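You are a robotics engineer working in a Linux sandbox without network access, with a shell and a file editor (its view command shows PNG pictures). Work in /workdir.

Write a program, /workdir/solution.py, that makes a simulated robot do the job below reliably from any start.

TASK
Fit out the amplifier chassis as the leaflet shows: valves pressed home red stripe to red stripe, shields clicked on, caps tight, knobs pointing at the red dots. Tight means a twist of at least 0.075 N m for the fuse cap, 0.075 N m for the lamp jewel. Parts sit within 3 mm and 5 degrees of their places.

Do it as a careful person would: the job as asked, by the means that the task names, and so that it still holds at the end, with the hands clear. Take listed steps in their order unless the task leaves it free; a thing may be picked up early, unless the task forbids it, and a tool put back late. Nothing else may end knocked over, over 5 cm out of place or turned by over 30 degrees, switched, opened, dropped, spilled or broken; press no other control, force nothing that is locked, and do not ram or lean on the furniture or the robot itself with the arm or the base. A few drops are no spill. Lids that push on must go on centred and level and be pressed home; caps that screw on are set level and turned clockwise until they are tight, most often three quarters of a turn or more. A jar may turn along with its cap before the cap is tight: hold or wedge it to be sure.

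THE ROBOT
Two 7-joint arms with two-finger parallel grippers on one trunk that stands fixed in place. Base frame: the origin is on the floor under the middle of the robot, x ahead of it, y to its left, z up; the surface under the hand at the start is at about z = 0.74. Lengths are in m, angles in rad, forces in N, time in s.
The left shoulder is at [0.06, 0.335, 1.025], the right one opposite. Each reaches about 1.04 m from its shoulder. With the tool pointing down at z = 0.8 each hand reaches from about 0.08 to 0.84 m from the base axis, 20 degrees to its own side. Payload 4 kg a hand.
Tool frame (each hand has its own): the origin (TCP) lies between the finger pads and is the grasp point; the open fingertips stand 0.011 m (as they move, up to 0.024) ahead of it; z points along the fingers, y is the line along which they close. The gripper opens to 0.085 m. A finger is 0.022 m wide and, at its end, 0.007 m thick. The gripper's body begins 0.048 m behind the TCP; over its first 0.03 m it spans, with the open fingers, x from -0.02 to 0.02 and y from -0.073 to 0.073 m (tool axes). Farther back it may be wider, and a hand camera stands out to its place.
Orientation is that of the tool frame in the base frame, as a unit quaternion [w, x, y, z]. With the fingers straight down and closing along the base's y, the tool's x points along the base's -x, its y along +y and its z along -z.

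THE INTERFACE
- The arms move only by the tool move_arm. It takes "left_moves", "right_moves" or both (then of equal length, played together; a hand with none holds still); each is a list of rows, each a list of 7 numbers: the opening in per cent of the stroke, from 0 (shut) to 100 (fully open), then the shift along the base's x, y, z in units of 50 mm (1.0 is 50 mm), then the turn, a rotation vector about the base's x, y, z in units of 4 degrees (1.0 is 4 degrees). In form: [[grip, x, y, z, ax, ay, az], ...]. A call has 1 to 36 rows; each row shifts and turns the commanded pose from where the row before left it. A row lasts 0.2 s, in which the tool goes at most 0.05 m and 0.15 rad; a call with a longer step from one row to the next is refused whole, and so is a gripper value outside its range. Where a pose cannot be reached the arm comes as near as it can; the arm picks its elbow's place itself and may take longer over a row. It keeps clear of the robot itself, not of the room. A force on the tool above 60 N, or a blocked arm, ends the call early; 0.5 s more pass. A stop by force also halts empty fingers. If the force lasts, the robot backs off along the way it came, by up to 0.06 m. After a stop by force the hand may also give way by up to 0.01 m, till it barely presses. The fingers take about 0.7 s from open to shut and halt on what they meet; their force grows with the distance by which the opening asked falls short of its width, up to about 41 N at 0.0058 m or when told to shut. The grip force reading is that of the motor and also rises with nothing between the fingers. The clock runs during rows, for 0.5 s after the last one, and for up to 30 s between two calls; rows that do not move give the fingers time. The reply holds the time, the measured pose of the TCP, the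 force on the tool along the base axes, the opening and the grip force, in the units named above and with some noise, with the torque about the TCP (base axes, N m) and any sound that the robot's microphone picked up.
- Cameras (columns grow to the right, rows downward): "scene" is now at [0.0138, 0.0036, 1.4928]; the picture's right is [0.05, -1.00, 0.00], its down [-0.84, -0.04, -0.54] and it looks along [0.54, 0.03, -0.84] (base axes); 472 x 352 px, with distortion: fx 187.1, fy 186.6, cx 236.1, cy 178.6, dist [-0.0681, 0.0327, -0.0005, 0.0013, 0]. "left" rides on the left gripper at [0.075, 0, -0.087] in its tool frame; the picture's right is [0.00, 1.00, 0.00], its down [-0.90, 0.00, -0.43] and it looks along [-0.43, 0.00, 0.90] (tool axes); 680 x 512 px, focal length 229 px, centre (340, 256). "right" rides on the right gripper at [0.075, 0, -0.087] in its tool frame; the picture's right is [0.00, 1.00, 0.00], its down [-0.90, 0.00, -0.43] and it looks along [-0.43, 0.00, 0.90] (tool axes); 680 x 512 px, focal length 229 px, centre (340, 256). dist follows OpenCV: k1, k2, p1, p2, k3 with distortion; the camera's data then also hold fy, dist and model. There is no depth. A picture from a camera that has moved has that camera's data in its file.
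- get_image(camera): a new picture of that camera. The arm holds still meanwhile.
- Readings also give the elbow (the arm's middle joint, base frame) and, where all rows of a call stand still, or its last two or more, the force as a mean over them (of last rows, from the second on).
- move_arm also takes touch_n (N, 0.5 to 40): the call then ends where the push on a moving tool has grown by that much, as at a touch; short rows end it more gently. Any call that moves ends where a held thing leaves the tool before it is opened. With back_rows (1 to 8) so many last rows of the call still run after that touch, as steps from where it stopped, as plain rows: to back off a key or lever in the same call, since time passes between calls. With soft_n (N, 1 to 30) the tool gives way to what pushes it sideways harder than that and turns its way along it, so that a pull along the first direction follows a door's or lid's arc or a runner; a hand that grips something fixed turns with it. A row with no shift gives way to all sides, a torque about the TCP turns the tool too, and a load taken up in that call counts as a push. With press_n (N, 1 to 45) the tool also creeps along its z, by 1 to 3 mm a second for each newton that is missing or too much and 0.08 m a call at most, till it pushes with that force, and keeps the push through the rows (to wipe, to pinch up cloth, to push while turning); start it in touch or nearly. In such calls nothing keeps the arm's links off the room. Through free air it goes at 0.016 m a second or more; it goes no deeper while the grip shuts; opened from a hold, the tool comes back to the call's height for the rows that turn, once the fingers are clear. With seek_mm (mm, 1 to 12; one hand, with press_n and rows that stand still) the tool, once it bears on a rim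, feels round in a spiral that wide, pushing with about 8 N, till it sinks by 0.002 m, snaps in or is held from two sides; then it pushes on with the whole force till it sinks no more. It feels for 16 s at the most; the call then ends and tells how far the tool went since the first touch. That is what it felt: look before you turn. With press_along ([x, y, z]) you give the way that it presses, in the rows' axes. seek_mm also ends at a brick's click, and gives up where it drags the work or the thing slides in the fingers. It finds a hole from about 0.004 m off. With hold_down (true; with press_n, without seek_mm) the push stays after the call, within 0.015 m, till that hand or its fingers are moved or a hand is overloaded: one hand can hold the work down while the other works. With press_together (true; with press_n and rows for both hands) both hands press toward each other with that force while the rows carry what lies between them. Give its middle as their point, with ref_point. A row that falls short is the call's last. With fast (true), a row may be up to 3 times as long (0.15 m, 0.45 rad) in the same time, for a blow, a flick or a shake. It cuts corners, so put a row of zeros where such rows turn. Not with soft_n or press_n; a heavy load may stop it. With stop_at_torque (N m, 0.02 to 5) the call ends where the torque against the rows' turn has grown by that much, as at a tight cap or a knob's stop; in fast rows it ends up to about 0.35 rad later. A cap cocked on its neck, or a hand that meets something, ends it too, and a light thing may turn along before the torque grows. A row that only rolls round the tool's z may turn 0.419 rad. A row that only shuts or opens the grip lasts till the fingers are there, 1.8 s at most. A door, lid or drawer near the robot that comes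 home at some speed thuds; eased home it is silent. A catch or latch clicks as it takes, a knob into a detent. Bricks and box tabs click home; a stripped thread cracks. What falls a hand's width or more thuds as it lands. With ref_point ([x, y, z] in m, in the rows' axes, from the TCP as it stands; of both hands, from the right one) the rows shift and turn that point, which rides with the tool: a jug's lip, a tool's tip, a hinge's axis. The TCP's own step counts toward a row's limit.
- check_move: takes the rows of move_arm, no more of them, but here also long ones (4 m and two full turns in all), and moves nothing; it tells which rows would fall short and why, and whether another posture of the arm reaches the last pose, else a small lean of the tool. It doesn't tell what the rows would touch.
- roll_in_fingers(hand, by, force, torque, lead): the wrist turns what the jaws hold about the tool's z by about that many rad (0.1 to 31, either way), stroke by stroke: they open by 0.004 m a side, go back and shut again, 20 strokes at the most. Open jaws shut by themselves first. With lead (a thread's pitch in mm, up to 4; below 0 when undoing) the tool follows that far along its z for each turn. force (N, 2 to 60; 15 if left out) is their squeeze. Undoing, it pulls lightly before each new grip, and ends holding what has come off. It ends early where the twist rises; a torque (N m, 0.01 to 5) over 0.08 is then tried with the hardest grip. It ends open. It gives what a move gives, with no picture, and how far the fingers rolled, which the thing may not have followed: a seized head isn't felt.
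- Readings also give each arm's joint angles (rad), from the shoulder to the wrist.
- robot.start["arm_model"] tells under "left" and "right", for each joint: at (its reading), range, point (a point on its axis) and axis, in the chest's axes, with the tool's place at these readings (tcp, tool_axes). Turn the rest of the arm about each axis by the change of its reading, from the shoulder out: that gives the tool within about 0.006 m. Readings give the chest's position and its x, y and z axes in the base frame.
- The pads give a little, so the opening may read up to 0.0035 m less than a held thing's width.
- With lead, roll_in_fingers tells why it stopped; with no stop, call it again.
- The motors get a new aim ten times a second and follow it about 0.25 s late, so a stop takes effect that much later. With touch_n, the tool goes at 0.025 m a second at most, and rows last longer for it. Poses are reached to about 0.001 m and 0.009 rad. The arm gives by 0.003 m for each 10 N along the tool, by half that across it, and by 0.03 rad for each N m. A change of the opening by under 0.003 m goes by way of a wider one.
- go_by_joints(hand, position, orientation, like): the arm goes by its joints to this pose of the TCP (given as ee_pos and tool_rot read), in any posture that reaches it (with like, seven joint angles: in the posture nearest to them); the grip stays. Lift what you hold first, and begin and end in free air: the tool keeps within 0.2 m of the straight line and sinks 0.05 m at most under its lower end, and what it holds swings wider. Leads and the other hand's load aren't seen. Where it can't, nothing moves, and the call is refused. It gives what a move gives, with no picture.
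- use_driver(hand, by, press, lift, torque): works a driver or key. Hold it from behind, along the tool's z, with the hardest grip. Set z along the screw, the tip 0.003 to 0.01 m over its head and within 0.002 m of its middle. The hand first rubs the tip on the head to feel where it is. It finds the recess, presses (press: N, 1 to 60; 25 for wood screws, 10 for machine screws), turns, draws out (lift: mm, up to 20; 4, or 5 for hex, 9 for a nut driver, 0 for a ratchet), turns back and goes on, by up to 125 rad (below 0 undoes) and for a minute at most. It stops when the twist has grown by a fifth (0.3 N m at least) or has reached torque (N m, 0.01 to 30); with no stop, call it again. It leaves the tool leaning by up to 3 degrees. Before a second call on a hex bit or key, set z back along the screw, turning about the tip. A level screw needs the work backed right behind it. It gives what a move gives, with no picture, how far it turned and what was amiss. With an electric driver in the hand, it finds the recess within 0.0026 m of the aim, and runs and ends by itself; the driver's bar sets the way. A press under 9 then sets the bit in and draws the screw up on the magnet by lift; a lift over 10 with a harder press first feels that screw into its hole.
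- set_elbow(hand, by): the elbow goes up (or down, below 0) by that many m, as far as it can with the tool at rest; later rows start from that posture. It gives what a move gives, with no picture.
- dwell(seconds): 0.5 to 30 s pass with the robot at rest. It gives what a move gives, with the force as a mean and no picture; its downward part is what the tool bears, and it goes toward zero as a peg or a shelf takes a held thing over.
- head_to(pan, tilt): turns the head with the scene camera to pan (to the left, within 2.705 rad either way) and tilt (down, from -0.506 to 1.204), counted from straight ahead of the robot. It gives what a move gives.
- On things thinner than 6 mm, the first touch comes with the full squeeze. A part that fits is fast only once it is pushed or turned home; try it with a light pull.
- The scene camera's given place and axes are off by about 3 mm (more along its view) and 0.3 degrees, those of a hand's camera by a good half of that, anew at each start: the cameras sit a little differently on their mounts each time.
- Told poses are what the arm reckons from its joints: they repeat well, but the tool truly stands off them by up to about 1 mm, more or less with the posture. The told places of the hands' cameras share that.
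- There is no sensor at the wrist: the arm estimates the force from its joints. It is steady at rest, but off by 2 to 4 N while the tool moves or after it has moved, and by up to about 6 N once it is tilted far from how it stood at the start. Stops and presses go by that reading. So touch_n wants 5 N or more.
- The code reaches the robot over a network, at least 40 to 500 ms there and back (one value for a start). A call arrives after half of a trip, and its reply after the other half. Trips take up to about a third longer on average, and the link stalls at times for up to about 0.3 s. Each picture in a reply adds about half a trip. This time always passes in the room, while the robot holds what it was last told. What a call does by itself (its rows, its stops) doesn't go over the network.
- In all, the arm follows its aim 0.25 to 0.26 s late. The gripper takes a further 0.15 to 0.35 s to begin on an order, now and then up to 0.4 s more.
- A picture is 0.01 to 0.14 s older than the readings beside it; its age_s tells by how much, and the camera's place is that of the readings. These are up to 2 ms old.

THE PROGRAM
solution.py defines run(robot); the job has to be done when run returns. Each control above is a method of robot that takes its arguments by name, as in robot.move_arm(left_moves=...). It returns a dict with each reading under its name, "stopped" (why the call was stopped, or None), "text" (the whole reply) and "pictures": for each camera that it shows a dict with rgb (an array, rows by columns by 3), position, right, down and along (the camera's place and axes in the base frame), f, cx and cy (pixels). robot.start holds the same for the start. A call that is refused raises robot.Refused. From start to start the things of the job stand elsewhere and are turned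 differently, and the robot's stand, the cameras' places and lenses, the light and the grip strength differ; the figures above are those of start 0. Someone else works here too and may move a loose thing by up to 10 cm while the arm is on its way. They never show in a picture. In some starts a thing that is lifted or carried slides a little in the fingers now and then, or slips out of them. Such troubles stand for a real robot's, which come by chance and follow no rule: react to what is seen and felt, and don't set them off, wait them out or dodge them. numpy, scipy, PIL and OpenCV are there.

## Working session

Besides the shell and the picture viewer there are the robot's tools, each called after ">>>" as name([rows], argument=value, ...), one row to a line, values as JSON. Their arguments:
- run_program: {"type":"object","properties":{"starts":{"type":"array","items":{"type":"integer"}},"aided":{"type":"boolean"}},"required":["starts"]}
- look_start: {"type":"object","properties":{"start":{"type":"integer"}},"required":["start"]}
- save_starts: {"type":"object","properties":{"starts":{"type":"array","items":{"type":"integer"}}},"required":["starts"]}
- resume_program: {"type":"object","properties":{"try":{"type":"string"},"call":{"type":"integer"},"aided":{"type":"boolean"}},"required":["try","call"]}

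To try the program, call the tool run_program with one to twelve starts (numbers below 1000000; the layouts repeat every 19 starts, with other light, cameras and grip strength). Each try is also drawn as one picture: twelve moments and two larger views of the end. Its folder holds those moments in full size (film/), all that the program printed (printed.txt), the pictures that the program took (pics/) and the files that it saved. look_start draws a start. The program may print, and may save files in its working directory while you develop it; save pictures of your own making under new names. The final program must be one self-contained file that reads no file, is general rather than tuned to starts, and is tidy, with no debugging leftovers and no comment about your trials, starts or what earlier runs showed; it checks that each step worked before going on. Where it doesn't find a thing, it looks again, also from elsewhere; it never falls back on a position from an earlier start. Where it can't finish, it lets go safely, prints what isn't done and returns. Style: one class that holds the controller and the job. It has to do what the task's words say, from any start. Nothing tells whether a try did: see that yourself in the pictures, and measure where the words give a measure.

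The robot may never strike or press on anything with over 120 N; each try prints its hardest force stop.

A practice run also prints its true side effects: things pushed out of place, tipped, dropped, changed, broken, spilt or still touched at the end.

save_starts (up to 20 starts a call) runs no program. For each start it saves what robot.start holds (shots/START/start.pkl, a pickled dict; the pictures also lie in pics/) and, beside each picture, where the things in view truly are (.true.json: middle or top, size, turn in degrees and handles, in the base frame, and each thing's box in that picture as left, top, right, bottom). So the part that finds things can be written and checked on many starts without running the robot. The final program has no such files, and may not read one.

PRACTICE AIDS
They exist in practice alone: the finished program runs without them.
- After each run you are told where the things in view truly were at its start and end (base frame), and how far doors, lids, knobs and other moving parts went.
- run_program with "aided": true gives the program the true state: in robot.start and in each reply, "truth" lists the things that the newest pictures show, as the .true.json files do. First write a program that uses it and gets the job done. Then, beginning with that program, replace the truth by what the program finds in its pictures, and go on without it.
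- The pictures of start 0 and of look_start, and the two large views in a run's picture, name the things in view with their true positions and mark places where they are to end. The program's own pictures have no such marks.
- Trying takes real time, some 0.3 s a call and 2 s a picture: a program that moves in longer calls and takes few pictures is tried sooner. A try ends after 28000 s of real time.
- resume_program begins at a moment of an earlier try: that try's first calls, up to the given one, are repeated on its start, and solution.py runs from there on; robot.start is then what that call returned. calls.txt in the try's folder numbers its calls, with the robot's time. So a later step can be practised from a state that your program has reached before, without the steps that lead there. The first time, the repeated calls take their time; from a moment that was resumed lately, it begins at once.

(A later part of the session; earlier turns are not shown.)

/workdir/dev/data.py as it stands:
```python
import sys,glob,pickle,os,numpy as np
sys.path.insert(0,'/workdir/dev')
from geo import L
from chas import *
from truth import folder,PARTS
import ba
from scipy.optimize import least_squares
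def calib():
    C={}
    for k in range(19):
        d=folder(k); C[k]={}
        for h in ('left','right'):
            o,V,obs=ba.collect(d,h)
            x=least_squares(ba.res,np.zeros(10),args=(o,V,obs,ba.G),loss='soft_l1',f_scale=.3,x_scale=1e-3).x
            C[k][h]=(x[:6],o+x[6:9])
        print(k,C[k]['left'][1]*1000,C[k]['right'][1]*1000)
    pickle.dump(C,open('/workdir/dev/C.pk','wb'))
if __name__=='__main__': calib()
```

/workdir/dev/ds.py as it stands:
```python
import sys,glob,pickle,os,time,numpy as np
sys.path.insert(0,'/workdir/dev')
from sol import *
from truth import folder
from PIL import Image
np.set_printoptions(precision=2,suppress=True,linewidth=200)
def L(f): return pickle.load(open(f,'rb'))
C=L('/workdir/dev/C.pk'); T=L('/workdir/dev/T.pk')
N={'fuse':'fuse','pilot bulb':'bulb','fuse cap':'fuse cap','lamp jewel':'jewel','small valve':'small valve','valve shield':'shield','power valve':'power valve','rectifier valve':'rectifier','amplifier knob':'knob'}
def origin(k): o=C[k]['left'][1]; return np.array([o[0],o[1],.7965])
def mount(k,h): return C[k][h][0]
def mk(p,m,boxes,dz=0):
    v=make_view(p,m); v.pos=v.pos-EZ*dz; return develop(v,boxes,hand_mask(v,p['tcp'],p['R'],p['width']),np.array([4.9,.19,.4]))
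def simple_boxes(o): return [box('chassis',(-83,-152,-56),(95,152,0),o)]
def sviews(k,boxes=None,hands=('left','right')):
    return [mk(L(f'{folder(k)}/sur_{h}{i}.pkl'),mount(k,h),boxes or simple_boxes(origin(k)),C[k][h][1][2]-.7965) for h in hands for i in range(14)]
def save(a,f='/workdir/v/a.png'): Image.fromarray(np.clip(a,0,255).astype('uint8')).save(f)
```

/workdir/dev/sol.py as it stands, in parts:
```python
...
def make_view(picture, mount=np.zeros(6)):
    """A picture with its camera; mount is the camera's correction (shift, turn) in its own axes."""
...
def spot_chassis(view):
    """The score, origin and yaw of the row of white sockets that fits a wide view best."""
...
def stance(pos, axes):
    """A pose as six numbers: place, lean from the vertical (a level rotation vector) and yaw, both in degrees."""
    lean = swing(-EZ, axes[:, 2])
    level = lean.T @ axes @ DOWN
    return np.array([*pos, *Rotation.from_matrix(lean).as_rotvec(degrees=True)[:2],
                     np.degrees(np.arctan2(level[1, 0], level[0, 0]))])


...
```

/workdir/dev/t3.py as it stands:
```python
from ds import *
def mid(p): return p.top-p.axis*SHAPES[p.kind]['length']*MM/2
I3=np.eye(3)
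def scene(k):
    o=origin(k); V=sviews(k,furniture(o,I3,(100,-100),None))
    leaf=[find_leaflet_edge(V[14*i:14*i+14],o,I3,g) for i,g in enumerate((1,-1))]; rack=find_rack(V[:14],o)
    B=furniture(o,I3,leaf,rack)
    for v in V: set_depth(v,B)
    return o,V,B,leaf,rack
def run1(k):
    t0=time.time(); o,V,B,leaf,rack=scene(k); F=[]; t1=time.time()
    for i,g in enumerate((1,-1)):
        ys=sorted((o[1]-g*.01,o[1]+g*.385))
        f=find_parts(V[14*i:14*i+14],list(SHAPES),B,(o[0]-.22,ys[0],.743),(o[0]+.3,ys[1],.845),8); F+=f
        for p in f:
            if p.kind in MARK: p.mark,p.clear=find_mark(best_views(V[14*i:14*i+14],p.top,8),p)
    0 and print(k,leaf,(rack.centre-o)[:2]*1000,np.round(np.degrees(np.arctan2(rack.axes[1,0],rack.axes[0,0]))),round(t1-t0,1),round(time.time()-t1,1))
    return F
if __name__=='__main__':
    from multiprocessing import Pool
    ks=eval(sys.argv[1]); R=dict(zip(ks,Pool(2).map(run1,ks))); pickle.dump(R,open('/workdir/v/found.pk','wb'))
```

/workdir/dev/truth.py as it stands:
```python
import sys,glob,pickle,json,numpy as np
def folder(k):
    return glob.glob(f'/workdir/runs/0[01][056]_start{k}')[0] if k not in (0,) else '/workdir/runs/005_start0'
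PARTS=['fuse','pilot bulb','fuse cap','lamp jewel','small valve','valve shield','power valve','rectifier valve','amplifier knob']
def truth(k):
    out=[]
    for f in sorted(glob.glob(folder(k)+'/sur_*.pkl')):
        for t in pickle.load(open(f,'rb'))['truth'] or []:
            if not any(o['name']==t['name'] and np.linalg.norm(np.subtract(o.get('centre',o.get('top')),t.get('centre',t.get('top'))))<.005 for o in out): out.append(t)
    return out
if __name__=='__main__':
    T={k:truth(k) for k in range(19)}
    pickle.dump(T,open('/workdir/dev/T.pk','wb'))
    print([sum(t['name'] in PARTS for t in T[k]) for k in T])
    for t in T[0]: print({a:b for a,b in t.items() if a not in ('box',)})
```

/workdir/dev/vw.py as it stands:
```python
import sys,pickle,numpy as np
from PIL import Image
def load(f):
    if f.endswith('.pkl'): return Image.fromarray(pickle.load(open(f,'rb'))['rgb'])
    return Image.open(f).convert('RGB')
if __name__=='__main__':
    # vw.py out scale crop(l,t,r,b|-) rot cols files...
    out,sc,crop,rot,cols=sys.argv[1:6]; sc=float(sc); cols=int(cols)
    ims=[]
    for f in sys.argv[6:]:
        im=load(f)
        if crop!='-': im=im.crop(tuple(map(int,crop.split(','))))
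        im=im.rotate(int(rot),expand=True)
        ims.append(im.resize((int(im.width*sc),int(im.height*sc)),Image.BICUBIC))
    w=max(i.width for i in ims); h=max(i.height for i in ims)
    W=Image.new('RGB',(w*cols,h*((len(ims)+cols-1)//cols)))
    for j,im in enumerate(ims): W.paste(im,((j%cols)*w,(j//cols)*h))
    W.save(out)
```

```bash
cd /workdir; sed -n 70,125p runs/011_start0/printed.txt | cut -c1-200 | head -40; echo ....; grep -v "^ *> \[\]" runs/012_start0/printed.txt | cut -c1-420 | tail -32; echo ...; cat runs/014_start0/log.txt | cut -c1-200; python3 - <<'E'
import pickle
s=pickle.load(open('/workdir/shots/0/start.pkl','rb'))
print([k for k in s]); print(s['arm_model']['left'] if 'arm_model' in s else None)
print({k:v for k,v in s['pictures']['scene'].items() if k!='rgb'})
E
```

```text
     truth [([0.515, 0.035, 0.9], 35.0, 0)]
touch t 453.7 [0.5152 0.0343 0.863 ] [-0.07 -0.09] -79.86 F [-0.9, 1.3, 0.2] T [-0.23, -0.1, -0.05] w 0.0276 23.0 stopped in row 20 (right hand): the force on the tool changed by as much as was asked;
    > ['heard: snap']
     truth [([0.515, 0.035, 0.83], 35.0, 0)]
press10 t 455.8 [0.5152 0.0343 0.863 ] [ 0.01 -0.16] -79.77 F [-3.2, -1.0, 9.9] T [-0.34, 0.12, -0.03] w 0.0276 22.8 
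    > []
     truth [([0.515, 0.035, 0.83], 35.0, 0)]
press18 t 457.9 [0.5152 0.0343 0.8629] [ 0.01 -0.16] -79.77 F [-5.2, -3.6, 17.5] T [-0.31, 0.23, -0.05] w 0.0276 22.7 
    > []
     truth [([0.515, 0.035, 0.83], 34.0, 0)]
press28 t 460.5 [0.5147 0.0358 0.8511] [ 0.01 -0.16] -79.7 F [-5.3, -2.9, 15.9] T [-0.1, 0.08, 0.0] w 0.0276 22.3 
    > []
     truth [([0.515, 0.035, 0.83], 33.0, 0)]
open t 462.6 [0.5146 0.036  0.8511] [ 0.01 -0.16] -79.7 F [-0.3, 0.6, -0.7] T [-0.13, -0.05, -0.05] w 0.036 0.1 
    > []
     truth [([0.515, 0.035, 0.83], 33.0, 0)]
at t 472.6 [ 0.6167 -0.3029  0.8073] [-0.11  0.01] -10.21 F [-0.5, 0.7, -0.8] T [-0.16, -0.07, -0.06] w 0.0379 0.2 
grip t 474.5 [ 0.6167 -0.303   0.8074] [-0.11  0.01] -10.21 F [-1.2, 0.5, -0.9] T [-0.15, -0.17, -0.07] w 0.0281 19.1 
lift t 476.3 [ 0.6164 -0.303   0.8375] [-0.11  0.01] -10.21 F [-1.6, -0.2, -0.7] T [-0.05, -0.25, -0.18] w 0.0281 19.4 
    > []
hover t 484.1 [0.5143 0.0799 0.9329] [-0.07 -0.09] -80.34 F [-0.9, 0.8, -0.9] T [-0.12, -0.13, 0.0] w 0.0281 19.1 
[0.5148 0.0799 0.7965] 0.06700000000000006
     truth [([0.514, 0.08, 0.899], -42.0, 0)]
touch t 489.4 [0.5149 0.0798 0.8637] [ 0.09 -0.07] -80.34 F [-0.9, 0.4, 0.0] T [-0.02, -0.2, -0.09] w 0.0281 19.1 stopped in row 20 (right hand): the force on the tool changed by as much as was asked;
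    > ['heard: snap']
     truth [([0.515, 0.08, 0.83], -42.0, 0)]
press10 t 491.5 [0.5149 0.0798 0.8636] [ 0.09 -0.07] -80.34 F [-4.0, -2.6, 10.7] T [-0.17, -0.05, -0.08] w 0.0281 19.5 
    > []
     truth [([0.515, 0.08, 0.83], -42.0, 0)]
press18 t 493.6 [0.5149 0.0799 0.8634] [ 0.09 -0.07] -80.34 F [-6.0, -3.9, 17.9] T [-0.19, -0.04, -0.08] w 0.0281 19.0 
    > []
     truth [([0.515, 0.08, 0.83], -42.0, 0)]
press28 t 495.7 [0.5149 0.0821 0.8494] [ 0.5  -0.12] -80.18 F [-5.5, -0.2, 18.5] T [-0.38, -0.03, -0.05] w 0.0276 19.7 
    > []
     truth [([0.515, 0.08, 0.83], -43.0, 0)]
open t 498.0 [0.5148 0.0821 0.849 ] [ 0.34 -0.13] -80.34 F [0.2, 3.5, 0.1] T [-0.47, 0.0, -0.07] w 0.0367 0.1 
    > []
     truth [([0.515, 0.08, 0.83], -43.0, 0)]
at t 507.9 [ 0.7277 -0.2684  0.8067] [0.12 0.1 ] -10.1 F [-1.5, 0.1, -2.3] T [-0.07, -0.05, 0.04] w 0.0384 0.1 
grip t 510.0 [ 0.7282 -0.2684  0.8071] [0.12 0.1 ] -10.1 F [-1.5, 1.8, -1.6] T [-0.31, -0.12, -0.04] w 0.0281 23.5 
....
    > ['heard: snap']
     truth [([0.457, 0.072, 0.807], -130.0, 0)]
press10 t 409.2 [0.4574 0.0713 0.8285] [ 0.11 -0.04] -39.99 F [-0.4, -1.5, 8.9] T [-0.11, -0.01, -0.01] w 0.0208 18.9 
     truth [([0.457, 0.072, 0.807], -130.0, 0)]
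press16 t 411.3 [0.4574 0.0717 0.8269] [ 0.22 -0.08] -40.13 F [-2.5, -4.0, 14.4] T [-0.03, 0.02, -0.02] w 0.0208 20.0 
     truth [([0.457, 0.072, 0.807], -130.0, 0)]
turn t 413.3 [0.4569 0.0719 0.824 ] [-0.13 -0.09] -20.04 F [-5.2, -1.6, 10.4] T [-0.36, -0.22, -0.1] w 0.0204 18.1 
     truth [([0.457, 0.072, 0.807], -123.0, 0)]
turn t 415.2 [0.4569 0.0719 0.8232] [-0.34 -0.23] -0.0 F [-3.2, -3.5, 9.6] T [0.1, -0.03, -0.18] w 0.0204 16.6 
     truth [([0.457, 0.072, 0.807], -111.0, 0)]
press t 417.3 [0.4569 0.0719 0.8232] [-0.34 -0.34] 0.11 F [-4.1, -4.5, 11.0] T [0.03, -0.07, -0.15] w 0.0204 16.6 
     truth [([0.457, 0.072, 0.807], -111.0, 0)]
open t 419.8 [0.4569 0.0719 0.8231] [-0.46 -0.23] 0.11 F [-1.0, 2.6, -1.8] T [-0.39, -0.21, -0.15] w 0.0293 0.0 
     truth [([0.457, 0.072, 0.807], -111.0, 0)]
at t 429.3 [ 0.5344 -0.1942  0.7738] [ 0.77 -0.54] -41.84 F [-4.4, 2.1, 6.1] T [0.04, -0.33, 0.07] w 0.0293 0.2 
grip t 431.4 [ 0.5362 -0.1932  0.7738] [ 0.63 -0.61] -42.09 F [-2.2, 1.5, 6.1] T [0.07, -0.29, -0.14] w 0.0208 18.8 
lift t 433.2 [ 0.534  -0.1949  0.8002] [ 0.28 -0.23] -42.2 F [-2.2, 1.0, -0.5] T [-0.12, -0.29, -0.17] w 0.0208 18.8 
hover t 439.3 [0.4567 0.0258 0.8429] [-0.23  0.11] 0.23 F [0.1, 1.6, -0.2] T [-0.09, 0.04, 0.02] w 0.0208 18.2 
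[0.4568 0.0259 0.7965] 0.030000000000000027
     truth [([0.456, 0.026, 0.818], -89.0, 1)]
touch t 442.3 [0.4575 0.026  0.8322] [-0.11  0.11] 0.23 F [-1.6, -0.7, -1.5] T [0.24, -0.21, 0.0] w 0.0208 18.6 stopped in row 9 (right hand): the force on the tool changed by as much as was asked; the commanded pose now lies on the row's line, as far along as the tool got
    > ['heard: snap']
     truth [([0.457, 0.026, 0.807], -89.0, 1)]
press10 t 444.4 [0.4575 0.0261 0.8322] [-0.11  0.11] 0.23 F [-5.1, -3.8, 9.7] T [0.15, -0.14, -0.04] w 0.0208 18.5 
     truth [([0.457, 0.026, 0.807], -89.0, 1)]
press16 t 446.5 [0.4575 0.026  0.8321] [-0.11 -0.  ] 0.23 F [-5.5, -3.2, 15.8] T [-0.14, 0.01, -0.03] w 0.0208 18.6 
     truth [([0.457, 0.026, 0.807], -89.0, 1)]
open t 449.4 [0.4575 0.026  0.8321] [-0.    0.11] 0.23 F [-1.0, 0.6, -0.6] T [0.01, -0.13, -0.06] w 0.0288 0.0 
     truth [([0.457, 0.026, 0.807], -89.0, 0)]
roll t 473.9 [ 0.4568 -0.122   0.8402] [0.32 0.26] -214.44 F [-1.2, 0.3, -1.3] T [-0.11, -0.07, -0.12] w 0.0268 0.1 the twist at the wrist rose to the torque asked for
    > ['fingers rolled: 3.456', 'strokes: 3']
     truth [([0.457, -0.122, 0.823], -128.0, 0)]
...
 t 15.2 [0.4485 0.1712 1.1291] [-107.02    0.29] 269.59 F [0.4, -1.1, 0.4] T [-0.41, 0.19, 0.22] w 0.0852 0.1 
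 t 42.7 [0.4487 0.1314 1.1395] [-65.85 -55.11] 269.78 F [-1.9, -4.3, 2.0] T [-0.21, 0.17, 0.87] w 0.0852 0.1 
 t 44.5 [0.4485 0.1286 1.1401] [-65.64 -55.71] 269.89 F [-1.2, -2.9, 2.7] T [0.05, 0.29, 0.57] w 0.0852 0.0 
 t 47.1 [0.458  0.1304 1.1311] [-63.48 -56.55] 269.67 F [-0.6, -4.0, 1.0] T [-0.29, 0.07, 0.75] w 0.0852 0.1 
 t 67.4 [0.4756 0.2752 0.8374] [-0.25  0.04] 110.68 F [0.2, -1.9, 0.7] T [0.04, -0.15, 0.01] w 0.0352 40.9 
    > []
 t 68.5 [0.4757 0.2751 0.8565] [-0.25  0.04] 110.68 F [-1.5, -1.2, 0.3] T [0.02, -0.34, -0.14] w 0.0352 40.6 
 t 79.0 [0.4122 0.2294 0.8117] [-0.07 -0.09] 106.51 F [-1.4, -0.8, 2.5] T [-0.06, -0.48, -0.15] w 0.0208 40.8 
    > []
 t 89.1 [0.3315 0.0065 0.7801] [ 0.05 -0.25] 77.09 F [-0.5, -2.4, 1.0] T [0.29, -0.14, 0.12] w 0.01 41.0 
    > []
['stopped', 'text', 'clock', 'left_ee_pos', 'left_tool_rot', 'left_ft_force', 'left_ft_torque', 'left_gripper_width', 'left_grasp_force', 'left_joint angles', 'left_elbow', 'right_ee_pos', 'right_tool_rot', 'right_ft_force', 'right_ft_torque', 'right_gripper_width', 'right_grasp_force', 'right_joint angles', 'right_elbow', 'chest position', 'chest axes', 'head pan, tilt', 'pictures', 'arm_model']
{'at': [0.06091, 0.26494, -0.50248, 1.36956, 0.12654, 1.53903, 2.58972], 'range': [[-3.05433, 3.05433], [-2.19911, 2.19911], [-3.05433, 3.05433], [0.03491, 2.53073], [-3.05433, 3.05433], [-2.04204, 2.04204], [-3.05433, 3.05433]], 'point': [[0.06, 0.33, -0.1284], [0.0603, 0.3354, 0.0], [0.1157, 0.3384, 0.203], [0.1674, 0.3296, 0.4069], [0.3414, 0.2149, 0.401], [0.4315, 0.1592, 0.3976], [0.4313, 0.159, 0.2302]], 'axis': [[0.0, 0.0, -1.0], [0.0608, 0.9982, 0.0], [0.2614, -0.0159, 0.9651], [0.5173, 0.8465, -0.1262], [0.8507, -0.5246, -0.032], [0.5249, 0.8512, 0.0], [-0.0002, 0.0001, -1.0]], 'slides': [False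, False, False, False, False, False, False], 'tcp': [0.4313, 0.159, 0.0881], 'tool_axes': [[-1.0, 0.0006, 0.0002], [0.0006, 1.0, 0.0001], [-0.0002, 0.0001, -1.0]]}
{'position': array([0.0138, 0.0036, 1.4928]), 'right': array([ 0.0503, -0.9987,  0.    ]), 'down': array([-0.8384, -0.0422, -0.5434]), 'along': array([ 0.5428,  0.0273, -0.8394]), 'f': 187.1, 'cx': 236.1, 'cy': 178.6, 'fy': 186.6, 'dist': array([-0.0681,  0.0327, -0.0005,  0.0013,  0.    ]), 'model': 'radial', 'age_s': 0.095}
```

```bash
cd /workdir; df -h /workdir | tail -1; du -sh runs shots; ls runs/006_start4/pics | wc -l; ls runs/006_start4/pics | head -5; ls shots | wc -l; grep -n "sur_" -B12 -A3 dev/data.py | head -60; cat dev/t3b.py; python3 - <<'E'
import sys; sys.path.insert(0,'dev')
from ds import *
for k in sorted(map(int,os.listdir('shots')))[:40]:
    s=L(f'shots/{k}/start.pkl'); o=origin(k%19); r=[]
    for c in ('scene','left','right'):
        t=time.time(); sc,p,y=spot_chassis(make_view(s['pictures'][c])); r.append(f'{sc:.2f} {np.round((p-o)[:2]*1000)} {y:.1f}')
    print(k,' | '.join(r),round(time.time()-t,1))
E
```

```text
/dev/vda        252G  4.7G   77G   6% /
3.2G	runs
71M	shots
96
000_left.json
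000_left.png
000_right.json
000_right.png
000_scene.json
19
from t3 import *
R=L('/workdir/v/found.pk'); S={}; M={}
for k,F in R.items():
    P=[t for t in T[k] if t['name'] in N]; o=origin(k)
    for t in P:
        m=[p for p in F if p.kind==N[t['name']] and np.linalg.norm(mid(p)-t['centre'])<.008]
        if not m: print(k,'MISS',t['name'],(t['centre']-o)*1000,t['tilt']); continue
        p=max(m,key=lambda p:p.score); e=(mid(p)-t['centre'])*1000; te=angle(p.axis,EZ)-t['tilt']
        S.setdefault(p.kind,[[],[]])[0].append([trust(p),*e,te])
        if p.kind in MARK and t['tilt']<2: M.setdefault(p.kind,[]).append((wrap(np.degrees(np.arctan2(p.mark[1],p.mark[0]))-t['yaw']-(90 if p.kind=='knob' else -90)),p.clear))
        if np.linalg.norm(e)>3 or abs(te)>6: print(k,'POOR',p.kind,e,round(te),t['tilt'],round(p.score,2))
        for q in F:
            if q.kind!=p.kind and q.score>p.score-.1 and np.linalg.norm(mid(q)-mid(p))<.025: print(k,'RIVAL',p.kind,round(p.score,2),q.kind,round(q.score,2))
    for p in F:
        if min(np.linalg.norm(mid(p)-t['centre'])-max(t['size'])/2 for t in P)>.008: S.setdefault(p.kind,[[],[]])[1].append((round(trust(p),2),k,*np.round((mid(p)-o)*1000).astype(int).tolist(),round(angle(p.axis,EZ))))
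for n,(a,b) in S.items():
    if not a: continue
    a=np.array(a); print(n,len(a),'score',np.percentile(a[:,0],[0,10,50]),'err',a[:,1:].mean(0),a[:,1:].std(0)); print('     false',*[' '.join(map(str,x))+' |' for x in sorted(b,reverse=True)[:4]])
for n,m in M.items():
    m=np.array(m); print(n,'mark err',m[:,0].mean().round(1),m[:,0].std().round(1),np.sort(abs(m[:,0]))[-4:],'clear',np.percentile(m[:,1],[0,10,50]))
0 0.92 [-1. -4.] 0.0 | 0.88 [-1.  0.] 0.0 | 0.86 [ 1. -2.] 0.0 0.8
1 0.92 [-5.  2.] 0.0 | 0.69 [-1. -5.] 0.0 | 0.81 [-0.  0.] 0.0 0.8
2 0.90 [-3.  2.] 0.0 | 0.81 [-1. -3.] 0.0 | 0.86 [-2.  3.] 0.0 0.8
3 0.92 [-2. -3.] 0.0 | 0.83 [-1. -1.] 0.0 | 0.87 [-1.  1.] 0.0 0.7
4 0.92 [-1.  1.] 0.0 | 0.77 [-2. -4.] 0.0 | 0.82 [2. 2.] 0.0 0.7
5 0.92 [-6. -5.] 0.0 | 0.76 [-1. -6.] 0.0 | 0.88 [ 0. -2.] 0.0 0.8
6 0.88 [-1. -2.] 0.0 | 0.86 [ 2. -3.] 0.0 | 0.89 [-0. -1.] 0.0 0.7
7 0.91 [  0. -10.] 0.0 | 0.87 [ 1. -2.] 0.0 | 0.91 [ 2. -3.] 0.0 0.8
8 0.91 [-2.  1.] 0.0 | 0.74 [-1. -0.] 0.0 | 0.87 [-3. -1.] 0.0 0.8
9 0.90 [ 2. -4.] 0.0 | 0.88 [-1. -2.] 0.0 | 0.80 [ 1. -0.] 0.0 0.8
10 0.92 [ 1. -0.] 0.0 | 0.77 [-0. -2.] 0.0 | 0.89 [-2.  3.] 0.0 0.7
11 0.91 [ 5. -1.] 0.0 | 0.76 [-3. -1.] 0.0 | 0.86 [-4. -2.] 0.0 0.7
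12 0.93 [-1. -2.] 0.0 | 0.74 [ 1. -2.] 0.0 | 0.85 [-2. -3.] 0.0 0.8
13 0.90 [ 4. -1.] 0.0 | 0.81 [ 3. -3.] 0.0 | 0.89 [2. 1.] 0.0 0.8
14 0.91 [-1.  6.] 0.0 | 0.83 [-0. -0.] 0.0 | 0.81 [-0. -2.] 0.0 0.8
15 0.90 [-6. -4.] 0.0 | 0.76 [-0.  1.] 0.0 | 0.88 [-0. -2.] 0.0 0.8
16 0.90 [-4.  3.] 0.0 | 0.85 [ 0. -4.] 0.0 | 0.89 [ 0. -2.] 0.0 0.7
17 0.90 [ 3. -1.] 1.5 | 0.86 [-2.  0.] 0.0 | 0.85 [-1.  1.] 0.0 0.7
18 0.88 [7. 1.] 1.5 | 0.52 [0. 1.] 0.0 | 0.45 [-218.  -94.] 0.0 0.8
```

```bash
cd /workdir; python3 - <<'E'
import sys; sys.path.insert(0,'dev')
from ds import *
o=origin(0)
for i in range(14):
    p=L(f'{folder(0)}/sur_left{i}.pkl'); s=stance(p['tcp'],p['R']); print(i,np.round((s[:3]-o)*1000),np.round(s[3:]))
E
python3 dev/t3b.py | cut -c1-200; ls runs/013_start19/*.png | head -3
```

```text
0 [-81.  -5. 124.] [-0. -0.  0.]
1 [-81.  95. 124.] [-0. -0.  0.]
2 [-81. 195. 124.] [-0. -0.  0.]
3 [ 40. 195. 123.] [-0. -0.  0.]
4 [ 39. 294. 124.] [-0. -0.  5.]
5 [-81. 295. 124.] [ 0. -0.  4.]
6 [-151.  324.  124.] [ 0.  0. 90.]
7 [-51. 324. 123.] [ 0.  0. 90.]
8 [ 48. 324. 124.] [ 0.  0. 90.]
9 [129. 314. 124.] [ 0.  0. 90.]
10 [ 48. 414. 124.] [ 0.  0. 90.]
11 [-101.  414.  124.] [ 0.  0. 90.]
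12 [-101.  235.  124.] [  0.   0. -90.]
13 [ 49. 235. 123.] [  0.   0. -90.]
1 MISS small valve [-97.26 156.92 -46.5 ] 90
11 POOR small valve [ 0.9  -0.69  2.89] -11 69 0.97
17 POOR small valve [ 1.29  3.32 -3.33] -3 26 0.91
fuse 19 score [0.88 0.95 1.03] err [0.09 0.13 0.   0.  ] [0.74 0.56 0.   0.  ]
     false 0.74 0 124 -103 47 63 | 0.69 11 -29 401 -46 83 | 0.67 9 -45 388 -46 79 | 0.67 6 147 -84 31 65 |
bulb 19 score [0.79 0.95 1.01] err [-0.09 -0.16  0.33  0.42] [0.64 0.64 0.33 0.82]
     false 0.77 14 -148 -394 -48 62 | 0.75 1 -148 -392 -48 61 | 0.74 9 -146 -392 -48 60 | 0.74 4 -146 -393 -49 64 |
fuse cap 19 score [0.95 0.97 1.  ] err [-0.08  0.07  0.    0.  ] [0.7  0.49 0.   0.  ]
     false 0.64 16 155 -108 21 37 | 0.57 9 108 32 -17 78 |
jewel 19 score [0.96 0.99 1.05] err [-0.17 -0.03  0.    0.  ] [0.73 0.63 0.   0.  ]
     false
small valve 56 score [0.72 0.91 1.01] err [ 0.29  0.18 -0.03 -0.33] [0.79 0.9  0.65 1.65]
     false 0.86 5 148 -134 12 89 | 0.81 7 142 33 17 86 | 0.77 5 126 -145 -28 31 | 0.75 18 125 -13 31 61 |
shield 57 score [0.89 0.94 1.01] err [0.18 0.06 0.5  0.  ] [0.58 0.53 0.   0.  ]
     false 0.63 0 119 178 -31 98 | 0.61 4 269 -184 -16 65 | 0.6 13 137 -42 7 28 | 0.58 10 227 384 46 174 |
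power valve 38 score [0.91 0.96 1.04] err [ 0.65 -0.04  0.02 -0.08] [0.86 0.75 0.1  0.48]
     false 0.7 8 126 -13 23 36 | 0.68 12 125 -14 26 33 | 0.65 18 91 74 31 42 | 0.63 17 95 68 23 41 |
rectifier 19 score [0.9  0.97 1.06] err [ 0.14 -0.15  0.24 -0.34] [0.69 0.78 0.41 0.51]
     false 0.72 6 126 -124 10 99 | 0.71 1 141 60 26 89 | 0.65 17 145 59 23 95 | 0.65 0 126 98 16 34 |
knob 66 score [0.92 0.96 1.04] err [-0.3  -0.06  0.5   0.  ] [0.65 0.55 0.   0.  ]
     false 1.11 17 -105 -272 -48 0 | 1.07 4 -173 -264 -48 0 | 1.06 6 -95 -230 -48 0 | 1.06 3 -124 -265 -48 0 |
small valve mark err 0.5 2.1 [3.9  4.41 4.85 5.29] clear [0.39 0.55 0.67]
power valve mark err 0.7 1.5 [3.53 3.55 4.22 4.63] clear [0.56 0.82 1.  ]
rectifier mark err -0.7 0.8 [1.38 1.6  1.81 2.01] clear [0.84 0.9  0.95]
knob mark err -0.0 2.7 [4.81 4.96 5.15 5.74] clear [0.2  0.25 0.41]
runs/013_start19/film.png
```

```bash
cd /workdir; python3 dev/vw.py v/a.png 1.0 - 0 2 runs/005_start0/sur_left3.pkl runs/005_start0/sur_right3.pkl runs/006_start8/sur_left9.pkl runs/006_start8/sur_right9.pkl
```

```text
(no output)
```

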